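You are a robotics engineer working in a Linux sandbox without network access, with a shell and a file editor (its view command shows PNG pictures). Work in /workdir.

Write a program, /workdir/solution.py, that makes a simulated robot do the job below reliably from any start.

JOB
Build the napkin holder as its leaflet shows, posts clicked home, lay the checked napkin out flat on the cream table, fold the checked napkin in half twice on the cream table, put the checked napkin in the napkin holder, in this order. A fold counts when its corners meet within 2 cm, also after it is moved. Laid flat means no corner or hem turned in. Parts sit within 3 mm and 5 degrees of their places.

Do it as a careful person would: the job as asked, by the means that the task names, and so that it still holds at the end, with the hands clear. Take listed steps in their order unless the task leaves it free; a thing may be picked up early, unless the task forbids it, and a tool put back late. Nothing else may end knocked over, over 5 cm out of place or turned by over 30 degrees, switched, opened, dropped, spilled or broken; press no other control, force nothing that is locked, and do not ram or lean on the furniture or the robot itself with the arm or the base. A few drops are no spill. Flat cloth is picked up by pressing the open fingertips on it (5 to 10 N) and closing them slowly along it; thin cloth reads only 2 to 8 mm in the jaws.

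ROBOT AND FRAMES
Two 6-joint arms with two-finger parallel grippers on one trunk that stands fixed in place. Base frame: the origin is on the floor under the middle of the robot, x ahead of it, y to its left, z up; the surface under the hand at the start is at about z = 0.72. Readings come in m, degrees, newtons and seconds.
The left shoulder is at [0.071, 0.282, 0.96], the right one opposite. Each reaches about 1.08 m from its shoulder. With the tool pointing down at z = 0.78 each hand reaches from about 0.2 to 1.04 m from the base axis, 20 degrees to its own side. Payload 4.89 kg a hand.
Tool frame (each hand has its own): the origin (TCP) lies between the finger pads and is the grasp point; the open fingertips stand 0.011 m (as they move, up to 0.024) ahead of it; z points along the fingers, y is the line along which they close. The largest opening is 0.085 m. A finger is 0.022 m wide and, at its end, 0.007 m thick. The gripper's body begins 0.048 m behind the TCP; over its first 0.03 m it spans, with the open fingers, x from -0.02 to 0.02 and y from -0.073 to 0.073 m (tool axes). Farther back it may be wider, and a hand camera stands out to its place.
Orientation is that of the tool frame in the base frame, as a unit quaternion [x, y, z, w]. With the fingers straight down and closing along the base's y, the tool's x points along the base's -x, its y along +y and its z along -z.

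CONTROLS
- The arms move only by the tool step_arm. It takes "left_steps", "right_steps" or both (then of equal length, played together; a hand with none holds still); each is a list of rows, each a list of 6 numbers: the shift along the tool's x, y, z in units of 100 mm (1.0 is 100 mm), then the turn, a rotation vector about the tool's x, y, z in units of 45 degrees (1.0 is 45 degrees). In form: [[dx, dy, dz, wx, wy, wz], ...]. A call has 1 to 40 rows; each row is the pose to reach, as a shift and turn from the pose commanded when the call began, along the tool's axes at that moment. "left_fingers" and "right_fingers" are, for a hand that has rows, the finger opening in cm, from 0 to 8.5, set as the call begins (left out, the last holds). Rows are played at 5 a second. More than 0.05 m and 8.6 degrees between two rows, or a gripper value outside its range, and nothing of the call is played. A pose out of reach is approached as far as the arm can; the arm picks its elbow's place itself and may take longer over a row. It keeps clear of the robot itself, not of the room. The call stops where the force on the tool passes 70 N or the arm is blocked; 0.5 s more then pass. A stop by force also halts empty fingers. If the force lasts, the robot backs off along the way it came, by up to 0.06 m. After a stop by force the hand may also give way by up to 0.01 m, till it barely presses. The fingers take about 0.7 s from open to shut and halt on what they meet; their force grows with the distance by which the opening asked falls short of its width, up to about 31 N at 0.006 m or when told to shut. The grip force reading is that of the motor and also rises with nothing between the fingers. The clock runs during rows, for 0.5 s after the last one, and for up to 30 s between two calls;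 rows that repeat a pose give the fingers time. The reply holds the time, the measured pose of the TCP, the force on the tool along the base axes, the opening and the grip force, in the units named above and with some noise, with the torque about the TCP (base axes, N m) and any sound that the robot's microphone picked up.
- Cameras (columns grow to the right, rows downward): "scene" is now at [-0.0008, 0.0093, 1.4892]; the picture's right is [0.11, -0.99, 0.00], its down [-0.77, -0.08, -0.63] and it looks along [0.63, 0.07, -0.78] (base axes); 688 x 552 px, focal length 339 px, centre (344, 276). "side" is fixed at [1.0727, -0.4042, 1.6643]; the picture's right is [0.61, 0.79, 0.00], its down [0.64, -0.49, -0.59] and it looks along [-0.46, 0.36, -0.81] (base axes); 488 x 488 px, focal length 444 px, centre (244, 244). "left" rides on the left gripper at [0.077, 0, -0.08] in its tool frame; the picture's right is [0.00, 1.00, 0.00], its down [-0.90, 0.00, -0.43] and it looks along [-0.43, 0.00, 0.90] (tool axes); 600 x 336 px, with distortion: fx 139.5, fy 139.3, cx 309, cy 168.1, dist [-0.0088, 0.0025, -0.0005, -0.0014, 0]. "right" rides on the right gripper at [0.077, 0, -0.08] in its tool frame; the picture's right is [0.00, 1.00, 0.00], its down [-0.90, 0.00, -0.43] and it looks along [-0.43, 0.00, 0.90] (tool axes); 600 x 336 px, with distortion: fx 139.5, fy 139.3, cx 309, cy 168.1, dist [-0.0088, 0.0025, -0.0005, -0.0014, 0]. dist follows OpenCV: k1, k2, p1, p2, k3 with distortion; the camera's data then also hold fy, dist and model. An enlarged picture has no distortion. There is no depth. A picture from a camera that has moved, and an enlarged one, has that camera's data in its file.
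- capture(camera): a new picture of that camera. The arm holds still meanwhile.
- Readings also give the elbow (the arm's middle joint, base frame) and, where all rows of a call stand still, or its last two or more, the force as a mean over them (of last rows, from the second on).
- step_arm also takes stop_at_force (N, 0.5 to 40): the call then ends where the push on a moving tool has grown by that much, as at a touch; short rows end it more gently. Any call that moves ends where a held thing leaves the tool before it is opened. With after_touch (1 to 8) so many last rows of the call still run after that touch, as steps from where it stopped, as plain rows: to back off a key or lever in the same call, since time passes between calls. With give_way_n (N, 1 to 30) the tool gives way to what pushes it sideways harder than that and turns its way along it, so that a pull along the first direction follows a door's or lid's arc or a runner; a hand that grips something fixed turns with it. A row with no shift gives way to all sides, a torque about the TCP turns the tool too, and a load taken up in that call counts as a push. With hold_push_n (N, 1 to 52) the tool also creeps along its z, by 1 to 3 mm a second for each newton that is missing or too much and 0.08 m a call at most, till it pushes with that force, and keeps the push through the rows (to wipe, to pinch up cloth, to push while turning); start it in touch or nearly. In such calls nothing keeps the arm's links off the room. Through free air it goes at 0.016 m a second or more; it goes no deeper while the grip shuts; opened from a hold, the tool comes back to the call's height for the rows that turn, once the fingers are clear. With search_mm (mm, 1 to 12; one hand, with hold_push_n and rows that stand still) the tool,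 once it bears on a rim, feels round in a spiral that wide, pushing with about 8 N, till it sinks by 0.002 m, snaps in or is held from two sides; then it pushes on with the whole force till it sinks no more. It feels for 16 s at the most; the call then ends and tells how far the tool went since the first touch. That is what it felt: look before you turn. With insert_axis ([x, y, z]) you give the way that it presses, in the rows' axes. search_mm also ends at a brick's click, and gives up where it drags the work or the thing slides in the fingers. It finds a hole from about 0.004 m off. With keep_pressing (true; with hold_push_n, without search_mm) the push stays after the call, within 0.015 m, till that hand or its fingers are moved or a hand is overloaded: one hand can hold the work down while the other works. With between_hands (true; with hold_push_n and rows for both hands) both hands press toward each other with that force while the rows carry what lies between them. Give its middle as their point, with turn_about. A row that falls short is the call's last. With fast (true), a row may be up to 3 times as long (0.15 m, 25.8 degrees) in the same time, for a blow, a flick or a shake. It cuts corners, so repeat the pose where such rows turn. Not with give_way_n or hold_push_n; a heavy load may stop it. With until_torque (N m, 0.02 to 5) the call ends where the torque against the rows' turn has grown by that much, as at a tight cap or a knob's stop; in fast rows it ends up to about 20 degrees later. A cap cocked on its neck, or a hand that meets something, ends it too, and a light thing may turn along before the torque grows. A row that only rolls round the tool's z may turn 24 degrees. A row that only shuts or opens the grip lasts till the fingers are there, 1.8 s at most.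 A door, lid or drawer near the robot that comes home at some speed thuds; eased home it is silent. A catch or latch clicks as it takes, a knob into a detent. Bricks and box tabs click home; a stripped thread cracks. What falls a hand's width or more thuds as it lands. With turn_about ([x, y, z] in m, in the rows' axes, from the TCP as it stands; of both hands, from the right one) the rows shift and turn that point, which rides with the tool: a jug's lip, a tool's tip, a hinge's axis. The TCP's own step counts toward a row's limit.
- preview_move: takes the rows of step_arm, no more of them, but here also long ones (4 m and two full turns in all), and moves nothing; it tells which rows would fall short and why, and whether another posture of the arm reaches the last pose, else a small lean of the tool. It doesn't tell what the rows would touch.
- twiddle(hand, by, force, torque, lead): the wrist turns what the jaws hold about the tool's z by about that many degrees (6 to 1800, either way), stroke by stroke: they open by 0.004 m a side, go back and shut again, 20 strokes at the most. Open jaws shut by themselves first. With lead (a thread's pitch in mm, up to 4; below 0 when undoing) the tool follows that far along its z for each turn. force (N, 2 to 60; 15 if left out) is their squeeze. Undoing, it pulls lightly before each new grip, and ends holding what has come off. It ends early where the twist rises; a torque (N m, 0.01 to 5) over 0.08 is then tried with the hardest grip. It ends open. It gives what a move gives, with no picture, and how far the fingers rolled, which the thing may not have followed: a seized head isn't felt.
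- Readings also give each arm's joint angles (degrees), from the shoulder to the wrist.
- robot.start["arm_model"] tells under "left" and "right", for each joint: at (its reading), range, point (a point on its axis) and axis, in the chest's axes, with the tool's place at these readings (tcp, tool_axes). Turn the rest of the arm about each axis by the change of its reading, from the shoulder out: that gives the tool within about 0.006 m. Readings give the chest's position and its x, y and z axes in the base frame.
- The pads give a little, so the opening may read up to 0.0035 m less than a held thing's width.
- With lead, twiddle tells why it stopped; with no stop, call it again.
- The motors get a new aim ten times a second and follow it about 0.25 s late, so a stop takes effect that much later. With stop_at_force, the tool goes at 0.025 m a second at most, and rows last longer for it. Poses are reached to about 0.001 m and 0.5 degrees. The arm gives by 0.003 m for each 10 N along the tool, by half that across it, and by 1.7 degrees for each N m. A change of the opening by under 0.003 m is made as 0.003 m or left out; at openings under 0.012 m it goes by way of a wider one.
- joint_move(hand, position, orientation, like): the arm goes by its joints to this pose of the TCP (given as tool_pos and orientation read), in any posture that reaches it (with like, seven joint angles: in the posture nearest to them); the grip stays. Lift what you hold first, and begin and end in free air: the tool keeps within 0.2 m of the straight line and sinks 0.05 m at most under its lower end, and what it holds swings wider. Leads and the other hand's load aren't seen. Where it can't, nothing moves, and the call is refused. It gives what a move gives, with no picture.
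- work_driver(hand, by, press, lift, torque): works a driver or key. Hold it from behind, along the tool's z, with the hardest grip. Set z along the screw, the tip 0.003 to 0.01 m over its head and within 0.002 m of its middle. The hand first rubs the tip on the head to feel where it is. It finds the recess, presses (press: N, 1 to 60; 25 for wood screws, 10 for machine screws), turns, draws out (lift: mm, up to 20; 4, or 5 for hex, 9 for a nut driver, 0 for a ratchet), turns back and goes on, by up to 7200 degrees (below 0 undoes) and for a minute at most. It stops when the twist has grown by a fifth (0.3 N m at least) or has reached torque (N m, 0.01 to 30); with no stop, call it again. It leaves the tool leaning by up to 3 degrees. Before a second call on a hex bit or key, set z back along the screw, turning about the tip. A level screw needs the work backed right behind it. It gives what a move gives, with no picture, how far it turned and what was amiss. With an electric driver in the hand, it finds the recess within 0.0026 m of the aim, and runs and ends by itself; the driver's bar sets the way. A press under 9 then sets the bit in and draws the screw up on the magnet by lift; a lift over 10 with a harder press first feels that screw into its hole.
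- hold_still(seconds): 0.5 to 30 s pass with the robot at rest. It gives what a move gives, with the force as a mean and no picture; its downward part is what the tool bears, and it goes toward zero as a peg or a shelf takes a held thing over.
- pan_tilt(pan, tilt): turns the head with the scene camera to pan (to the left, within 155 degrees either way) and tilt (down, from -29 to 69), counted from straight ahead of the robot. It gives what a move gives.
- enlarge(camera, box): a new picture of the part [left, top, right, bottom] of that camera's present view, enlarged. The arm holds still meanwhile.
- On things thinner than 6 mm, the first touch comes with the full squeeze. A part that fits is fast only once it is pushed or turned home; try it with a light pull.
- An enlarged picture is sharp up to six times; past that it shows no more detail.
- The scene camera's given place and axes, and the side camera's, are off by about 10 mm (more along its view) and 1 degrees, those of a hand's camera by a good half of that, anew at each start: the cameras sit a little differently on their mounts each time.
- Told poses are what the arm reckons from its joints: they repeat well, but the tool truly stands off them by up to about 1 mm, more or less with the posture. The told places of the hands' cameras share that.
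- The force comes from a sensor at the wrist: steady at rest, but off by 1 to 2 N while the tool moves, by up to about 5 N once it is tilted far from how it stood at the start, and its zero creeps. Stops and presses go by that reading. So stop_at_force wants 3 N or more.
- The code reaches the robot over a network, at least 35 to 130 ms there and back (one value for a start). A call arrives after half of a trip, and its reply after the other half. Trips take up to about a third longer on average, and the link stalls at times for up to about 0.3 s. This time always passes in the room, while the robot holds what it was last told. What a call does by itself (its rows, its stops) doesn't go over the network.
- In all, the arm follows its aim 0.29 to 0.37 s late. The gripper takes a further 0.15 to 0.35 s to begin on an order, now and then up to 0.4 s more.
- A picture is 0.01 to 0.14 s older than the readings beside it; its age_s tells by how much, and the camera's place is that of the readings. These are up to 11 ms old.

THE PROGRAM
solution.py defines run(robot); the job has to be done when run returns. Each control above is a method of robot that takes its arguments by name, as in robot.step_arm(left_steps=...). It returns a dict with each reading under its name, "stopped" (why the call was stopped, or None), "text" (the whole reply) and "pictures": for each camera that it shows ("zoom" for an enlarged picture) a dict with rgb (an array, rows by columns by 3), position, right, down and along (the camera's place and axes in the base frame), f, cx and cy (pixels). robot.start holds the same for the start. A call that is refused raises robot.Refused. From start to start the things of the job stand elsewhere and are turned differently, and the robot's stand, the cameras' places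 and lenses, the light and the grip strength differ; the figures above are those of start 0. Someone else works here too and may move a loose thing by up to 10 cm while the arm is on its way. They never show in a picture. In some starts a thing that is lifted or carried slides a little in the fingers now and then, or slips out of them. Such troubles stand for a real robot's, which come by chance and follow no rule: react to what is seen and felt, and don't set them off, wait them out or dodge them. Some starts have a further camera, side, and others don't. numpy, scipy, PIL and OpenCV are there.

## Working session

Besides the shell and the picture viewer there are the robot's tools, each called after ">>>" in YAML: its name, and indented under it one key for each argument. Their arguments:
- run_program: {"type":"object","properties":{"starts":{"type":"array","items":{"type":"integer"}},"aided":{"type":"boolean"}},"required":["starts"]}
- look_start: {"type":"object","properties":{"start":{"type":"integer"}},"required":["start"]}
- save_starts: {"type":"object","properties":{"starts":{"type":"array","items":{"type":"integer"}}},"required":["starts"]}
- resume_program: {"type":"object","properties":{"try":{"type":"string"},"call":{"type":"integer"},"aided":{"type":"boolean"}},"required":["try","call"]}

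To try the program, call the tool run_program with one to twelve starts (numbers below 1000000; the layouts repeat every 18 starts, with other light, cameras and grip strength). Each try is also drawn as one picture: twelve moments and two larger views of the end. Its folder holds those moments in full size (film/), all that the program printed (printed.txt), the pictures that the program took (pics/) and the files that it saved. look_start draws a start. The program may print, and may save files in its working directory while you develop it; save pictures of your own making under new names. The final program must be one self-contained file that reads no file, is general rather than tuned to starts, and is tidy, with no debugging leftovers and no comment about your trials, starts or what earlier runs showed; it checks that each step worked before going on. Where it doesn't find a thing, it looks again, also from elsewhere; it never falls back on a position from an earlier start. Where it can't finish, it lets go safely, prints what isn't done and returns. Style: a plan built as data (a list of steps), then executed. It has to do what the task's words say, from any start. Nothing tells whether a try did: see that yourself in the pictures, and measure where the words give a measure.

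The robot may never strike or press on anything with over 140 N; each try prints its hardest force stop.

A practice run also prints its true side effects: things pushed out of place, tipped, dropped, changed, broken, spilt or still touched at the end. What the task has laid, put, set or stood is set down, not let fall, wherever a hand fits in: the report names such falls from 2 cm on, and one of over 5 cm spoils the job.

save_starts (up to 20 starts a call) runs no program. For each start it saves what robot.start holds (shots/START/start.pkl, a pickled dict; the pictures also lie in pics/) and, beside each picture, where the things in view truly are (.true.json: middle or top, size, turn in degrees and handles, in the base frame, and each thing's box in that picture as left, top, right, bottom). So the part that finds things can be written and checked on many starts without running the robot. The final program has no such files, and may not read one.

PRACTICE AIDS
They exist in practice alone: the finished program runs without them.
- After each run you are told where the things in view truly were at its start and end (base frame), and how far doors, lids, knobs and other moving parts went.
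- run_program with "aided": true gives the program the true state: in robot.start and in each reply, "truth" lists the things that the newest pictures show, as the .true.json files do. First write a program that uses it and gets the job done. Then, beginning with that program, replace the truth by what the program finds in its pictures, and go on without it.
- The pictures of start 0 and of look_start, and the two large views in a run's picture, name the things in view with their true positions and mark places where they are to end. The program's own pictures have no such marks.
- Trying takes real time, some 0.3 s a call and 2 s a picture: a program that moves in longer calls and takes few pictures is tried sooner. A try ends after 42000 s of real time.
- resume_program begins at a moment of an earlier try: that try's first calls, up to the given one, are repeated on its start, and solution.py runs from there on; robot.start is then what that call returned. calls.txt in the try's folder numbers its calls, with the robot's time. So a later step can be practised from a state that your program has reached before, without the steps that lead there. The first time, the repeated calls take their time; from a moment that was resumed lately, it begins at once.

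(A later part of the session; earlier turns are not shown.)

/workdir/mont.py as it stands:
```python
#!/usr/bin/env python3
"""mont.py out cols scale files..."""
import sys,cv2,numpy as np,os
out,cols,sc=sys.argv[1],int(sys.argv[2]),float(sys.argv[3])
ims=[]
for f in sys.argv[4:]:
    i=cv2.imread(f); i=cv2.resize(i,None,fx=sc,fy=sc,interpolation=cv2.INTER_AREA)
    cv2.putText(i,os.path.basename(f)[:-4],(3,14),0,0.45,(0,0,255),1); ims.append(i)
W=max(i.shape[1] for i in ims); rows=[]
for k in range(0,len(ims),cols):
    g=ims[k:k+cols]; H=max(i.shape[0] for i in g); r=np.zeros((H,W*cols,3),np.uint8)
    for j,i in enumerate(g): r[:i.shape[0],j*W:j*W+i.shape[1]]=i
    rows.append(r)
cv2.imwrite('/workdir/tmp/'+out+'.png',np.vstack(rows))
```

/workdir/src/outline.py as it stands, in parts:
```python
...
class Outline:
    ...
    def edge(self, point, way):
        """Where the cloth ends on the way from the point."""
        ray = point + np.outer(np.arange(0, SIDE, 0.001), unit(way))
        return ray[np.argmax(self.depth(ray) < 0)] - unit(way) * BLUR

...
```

View /workdir/tmp/out.png

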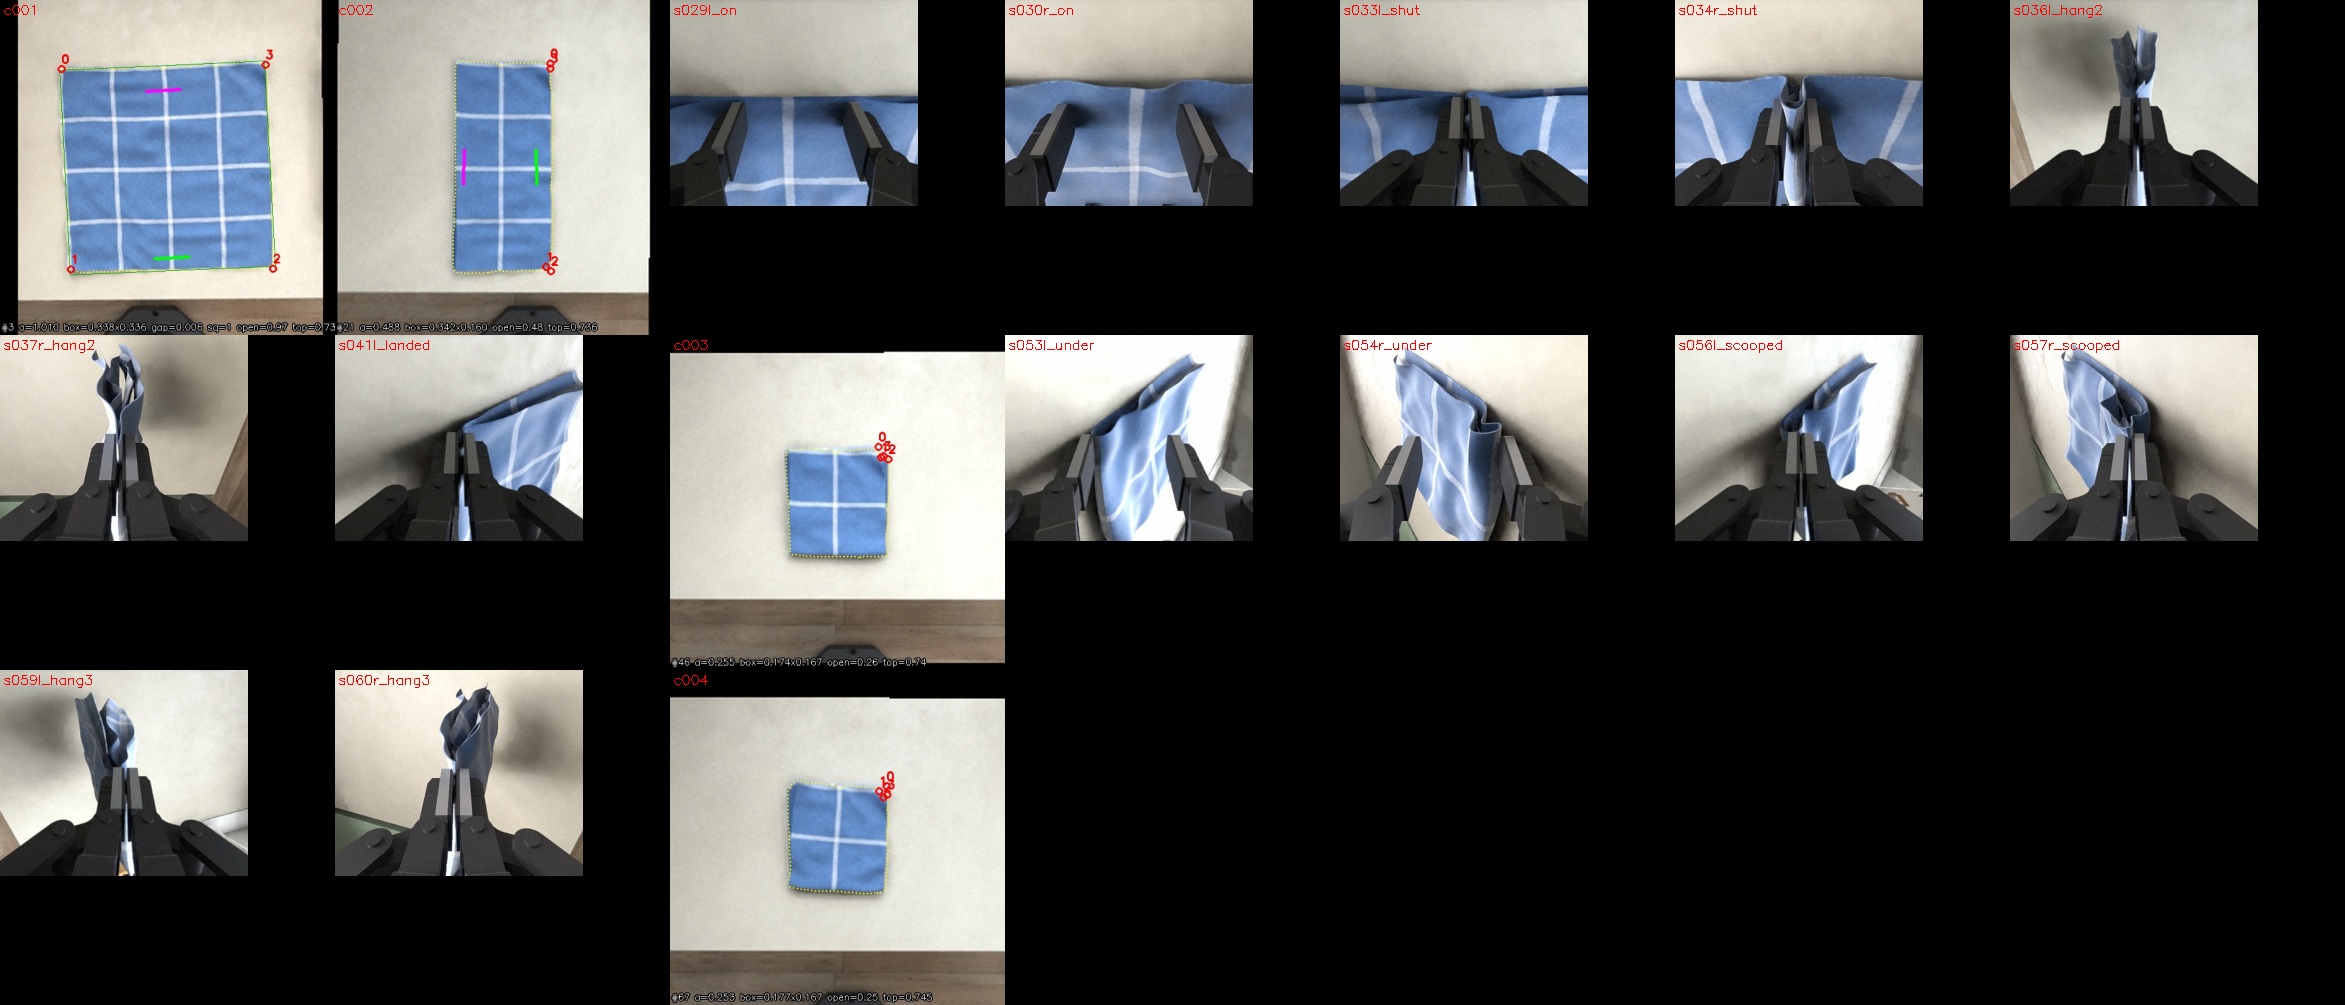

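```bash
cd /workdir
cat tmp/tm.py; sed -n 1,110p src/find.py; cat tmp/tc.py ds.py
```

```text
import sys; sys.path.insert(0,'/workdir')
from lib import *
import numpy as np,json,cv2
from scipy import ndimage
g=load('core','eye','fit','find','outline')
ims=[];L=[]
for s,bx,by in ((22,.59,-.355),(25,.44,-.105),(27,.49,.145),(28,.84,-.305),(32,.59,-.455)):
    P=g['Plan']((bx,by),0.7,0.005); free=0; row=[]
    for f in sorted(glob.glob(f'runs/032_start{s}/d*_map.pkl')):
        v,_=reload_view(g,f); m=g['colour_maps'](v)
        gr=cv2.GaussianBlur(v.logs[...,1],(0,0),0.8); e=np.hypot(*np.gradient(gr))
        smooth=m['table']*g['ramp'](e,0.025,0.012)
        bare=ndimage.binary_opening(P.draw(v,smooth.astype(np.float32))>0.5,np.ones((9,9)))
        free=free|bare; im=np.nan_to_num(P.draw(v,v.rgb.astype(np.float32)))
        im[bare]*=(0.6,1,0.6); ims.append(im[::-1,::-1][40:200]); L.append(s)
    ims.append(free[::-1,::-1][40:200]*255); L.append('')
sheet(ims,4,'out',1.3,L)


# ---------------------------------------------------------------- finding things

def ramp(values, zero, one):
    return np.clip((values - zero) / (one - zero), 0, 1)


def tint_kept(logs):
    """The share of their tint that colours keep; the camera washes it out of the brightest."""
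    return ramp(logs[..., 1:2], np.log(268), np.log(225))


def table_white(view):
    """The table's tint, taken from the brightest of what lies below the camera."""
    colours = Plan(view.place, 0.6, 0.01).draw(view, view.logs).reshape(-1, 3)
    colours = colours[(colours[:, 1] > np.nanpercentile(colours[:, 1], 95) - 0.22) & (tint_kept(colours)[:, 0] > 0.5)]
    return np.median((colours - colours.mean(1, keepdims=True)) / tint_kept(colours), axis=0)


def untinted(view):
    """The logarithms of the picture's red, green and blue, with the table made grey."""
    return cv2.split((view.logs - view.white * tint_kept(view.logs)).astype(np.float32))


def colour_maps(view):
    """How much each pixel looks like the table, the plate, a post, a slat or the napkin."""
    red, green, blue = (cv2.GaussianBlur(colour, (0, 0), 0.8) for colour in untinted(view))
    warm, pink = red - blue, red + blue - 2 * green
    light = green - np.percentile(green, 90)
    return {"table": ramp(abs(warm), 0.11, 0.06) * ramp(abs(pink), 0.08, 0.04) * ramp(light, -0.9, -0.6),
            PLATE: ramp(warm, -0.07, -0.13) * ramp(warm, -0.4, -0.3) * ramp(pink, -0.04, 0),
            POST: ramp(pink, 0.02, 0.07) * ramp(pink, 0.42, 0.32) * ramp(warm, -0.13, -0.03),
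            SLAT: ramp(warm, 0.15, 0.28) * ramp(pink, 0.06, 0.01),
            "napkin": ramp(warm, -0.28, -0.38)}


class Plan:
    """A square map of a level plane; rows run along x and columns along y."""

    def __init__(self, middle, half, cell, z=TABLE):
        self.cell, self.count = cell, int(2 * half / cell)
        self.origin = vec(middle[0] - half, middle[1] - half, z)

    def places(self, cells):
        return self.origin + np.insert(np.asarray(cells, float), 2, 0, axis=-1) * self.cell

    def cells(self, places):
        return (np.asarray(places) - self.origin)[..., :2] / self.cell

    def grid(self):
        return self.places(np.indices((self.count,) * 2).transpose(1, 2, 0))

    def draw(self, view, image):
        return view.sample(view.project(self.grid()), image)


def lookup(view, mask, points, unseen):
    pixels = np.rint(view.project(points)).astype(int)
    shown = ((pixels >= 0) & (pixels < mask.shape[::-1])).all(-1)
    return np.where(shown, mask[pixels[..., 1] * shown, pixels[..., 0] * shown], unseen)


def resting(shape, axes, place):
    """The frame of the shape with these axes as it rests on the given point."""
    return pose(place - UP * (shape.corners @ axes.T)[:, 2].min(), axes)


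def match_outline(view, mask, shape, axes, places, yaws, backdrop=None):
    """The resting frame, over the places and yaws, whose outline best fits the mask, and its score."""
    half = np.abs(axes) @ shape.half
    spots = [np.linspace(-h + 0.002, h - 0.002, 2 if h < 0.01 else 3 if h < 0.05 else 7) for h in half[:2]]
    inner = np.array(list(itertools.product(*spots, (0.003, 2 * half[2] - 0.003))))
    gap = 0.004 + min(half[:2]) / 6
    rim = np.array([(x, side * (half[1] + gap), 0) for x in spots[0][::2] for side in (-1, 1)]
                   + [(side * (half[0] + gap), y, 0) for y in spots[1] for side in (-1, 1)])
    best = (-1.0, None)
    for yaw in yaws if len(places) else ():
        spin = turn(UP, yaw)
        around = places[:, None] + rim @ spin.T
        outer = np.minimum(lookup(view, mask, around, 0.3), lookup(view, mask, around + UP * 2 * half[2], 0.3))
        if backdrop is not None:
            outer = np.maximum(outer, 1 - lookup(view, backdrop, around, 0.3))
        scores = lookup(view, mask, places[:, None] + inner @ spin.T, 0.4).mean(1) - 0.6 * outer.mean(1)
        if scores.max() > best[0]:
            best = (float(scores.max()), resting(shape, spin @ axes, places[scores.argmax()]))
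    return best


def find_plate(view):
    """The frame of the middle of the plate's top, or None."""
    maps, plan = colour_maps(view), Plan(view.place, 0.9, 0.01)
    solid = cv2.blur(np.nan_to_num(plan.draw(view, maps[PLATE])), (13, 13)) > 0.75
    places = plan.places(np.argwhere(solid))
    for _ in range(3):
        score, frame = match_outline(view, maps[PLATE], SLAB, np.eye(3), places, range(0, 90, 5), maps["table"])
        if score < 0.3:
            break
        frame, share = best_around(lambda guess: fit_flat([view], PLATE, guess, (0.012, 0.008, 0.005, 0.003)), frame, 0.02)
        if share > 0.4:
            return frame
        places = places[np.linalg.norm(places - frame[:3, 3], axis=1) > 0.12]
    return None


def find_table(view, holder):
    """The corners, anticlockwise, of the part of the table top that reaches to just behind the plate."""
    plan = Plan(holder[:3, 3], 0.9, 0.005)
    bare = ndimage.binary_opening(plan.draw(view, colour_maps(view)["table"]) > 0.5, iterations=3)
    bare[int(plan.cells(holder[:3, 3] + 0.32)[0]):] = False
import sys; sys.path.insert(0,'/workdir')
from ds import *
import time
D=dataset(sys.argv[1]); a,b,st=map(int,sys.argv[2:5])
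ims=[];L=[];t=time.time()
for name,n,v,c,s in D[a:b:st]:
    im,px=ortho(n,v,k=1)
    for p in c: cv2.circle(im,px(p),2,(255,0,0),-1)
    for m in n.marks:
        cv2.circle(im,px(m.place),6 if m.corner else 3,(0,200,0) if m.corner else (255,255,0),1+m.corner)
    ims.append(im);L.append(name[8:])
print((time.time()-t)/len(ims))
sheet(ims,8,'out',0.92,L)
"""dev: dataset of traced napkins"""
from lib import *
import numpy as np,cv2,glob,pickle,os
g=load('core','eye','fit','find','outline')
def dataset(pattern):
    out=[]
    for f in sorted(glob.glob(pattern)):
        s=pickle.load(open(f.replace('_cloth.pkl','_state.pk'),'rb'))
        if s['middle'] is None or s['truth'] is None: continue
        v,_=reload_view(g,f)
        H=np.linalg.inv(s['holder']) if s['holder'] is not None else None
        n,whole=g['trace'](v,s['middle'],lambda p:(g['inside'](s['table'],p)>-0.02)&(np.abs(g['apply'](H,p)[...,:2]).max(-1)>0.132))
        if n is None or not whole: continue
        out.append((f.split('/')[-2][1:]+':'+os.path.basename(f)[1:4],n,v,np.array(s['truth']['own_corners']),s))
    return out
def ortho(n,v,half=0.21,k=1.5):
    im=np.nan_to_num(n.plan.draw(v,v.rgb.astype(np.float32))); c=n.plan.cells(n.middle).astype(int); h=int(half/n.plan.cell)
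    im=cv2.resize(np.ascontiguousarray(im[c[0]-h:c[0]+h,c[1]-h:c[1]+h][::-1,::-1]),None,fx=k,fy=k,interpolation=cv2.INTER_CUBIC).clip(0,255).astype(np.uint8)
    px=lambda p:tuple(((c+h-1-n.plan.cells(p))[::-1]*k+k/2).astype(int).tolist())
    return im,px
```

```bash
cd /workdir && python3 tmp/tc.py "runs/032_start*/d*_cloth.pkl" 0 200 2; sed -n 110,130p src/find.py
```

```text
0.19295499541542746
    bare[int(plan.cells(holder[:3, 3] + 0.32)[0]):] = False
    labels, _ = ndimage.label(bare)
    near = np.linalg.norm(plan.grid() - holder[:3, 3], axis=2) < 0.22
    cells = np.argwhere(np.isin(labels, labels[near & bare])).astype(np.float32)
    if len(cells) < 1000:
        raise Trouble("the table does not show")
    box = cv2.boxPoints(cv2.minAreaRect(cells))
    return plan.places(cv2.convexHull(box)[:, 0])


def inside(outline, points):
    """How far the points lie inside a convex outline that runs anticlockwise."""
    sides = np.roll(outline, -1, 0) - outline
    inward = np.cross(UP, sides / np.linalg.norm(sides, axis=1, keepdims=True))
    return ((np.asarray(points)[..., None, :] - outline) * inward).sum(-1).min(-1)


LYING, FLAT = turn((0, 1, 0), 90), turn((1, 0, 0), 90)
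RESTS = {POST: [(LYING, range(yaw, yaw + 45, 9)) for yaw in (0, 45, 90, 135)] + [(np.eye(3), range(0, 90, 9))],
         SLAT: [(np.eye(3), range(0, 180, 3)), (FLAT, range(0, 180, 3))]}
END_FOR_END = pose(vec(0, 0, 0), turn((1, 0, 0), 180))
```

View /workdir/tmp/out.png

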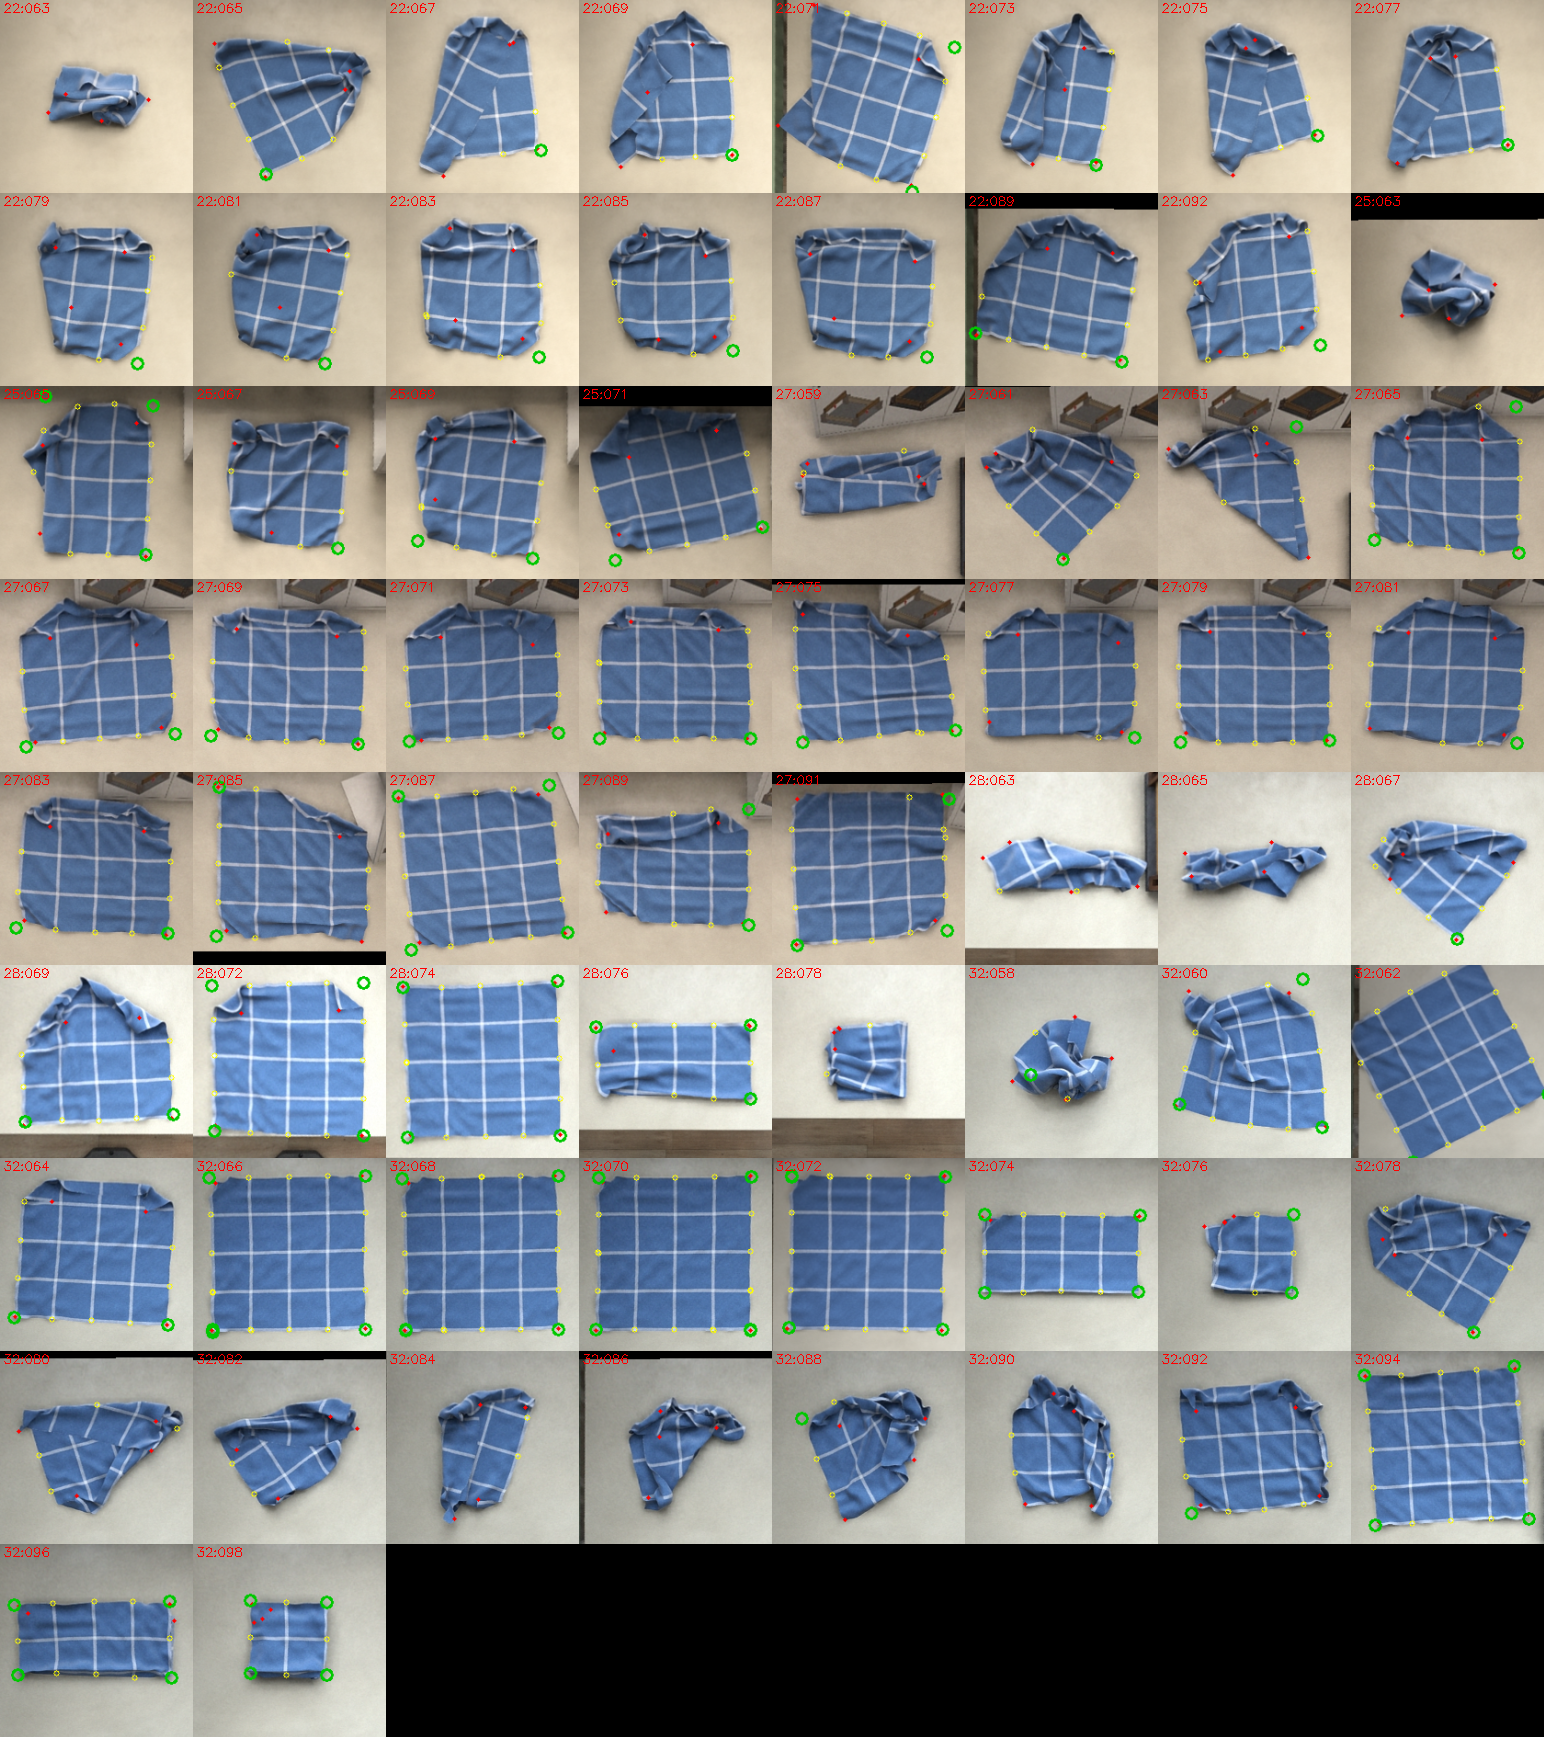

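```bash
cd /workdir && ls && wc -l src/*.py && cat mkdev.sh mk.py show.sh
```

```text
cl.py
ds.py
last.sh
lg.py
lib.py
mk.py
mkdev.sh
mock.py
mont.py
pics
runs
shots
show.sh
solution.py
src
start0
t1.py
t2.py
t3.py
t4.py
t5.py
t6.py
t7.py
t8.py
t9.py
tmp
   263 src/bench.py
   402 src/build.py
    74 src/cl0.py
    52 src/cl1.py
   542 src/cloth.py
   230 src/core.py
    50 src/d1.py
    88 src/dev.py
    82 src/dev0.py
    21 src/e1.py
    24 src/e10.py
    18 src/e11.py
    19 src/e12.py
    40 src/e13.py
    37 src/e14.py
    27 src/e15.py
    42 src/e16.py
    38 src/e17.py
    42 src/e18.py
    31 src/e19.py
    16 src/e2.py
    48 src/e20.py
    16 src/e21.py
    79 src/e22.py
     5 src/e23.py
    59 src/e24.py
    98 src/e25.py
   102 src/e26.py
    12 src/e27.py
    80 src/e28.py
    26 src/e3.py
    17 src/e4.py
    19 src/e5.py
    14 src/e6.py
    36 src/e7.py
    35 src/e8.py
    17 src/e9.py
    72 src/eye.py
    92 src/face.py
   158 src/find.py
   154 src/fit.py
   256 src/fold.py
   251 src/hands.py
    14 src/m1.py
    14 src/m2.py
    63 src/main.py
   158 src/outline.py
    75 src/page.py
    34 src/rs.py
  4142 total
./mk.py core eye fit find outline bench build cloth dev main
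#!/usr/bin/env python3
import sys
open('/workdir/solution.py','w').write('\n'.join(open('/workdir/src/'+n+'.py').read() for n in sys.argv[1:]))
compile(open('/workdir/solution.py').read(),'solution.py','exec')
#!/bin/bash
# show.sh [cols scale]: notes and pictures of the newest run
cd /workdir; date; r=$(ls -d runs/[0-9]* | tail -1); echo $r
grep -E ">> " $r/log.txt | grep -v ">> pic" | cut -c7-230; grep -hE "short|limit|blocked|passed" $r/log.txt | cut -c1-40,150-330 | head -5; tail -3 $r/printed.txt
./mont.py out ${1:-4} ${2:-0.7} $(ls -tr $r/c[0-9]*.jpg $r/s[0-9]*.* 2>/dev/null)
```

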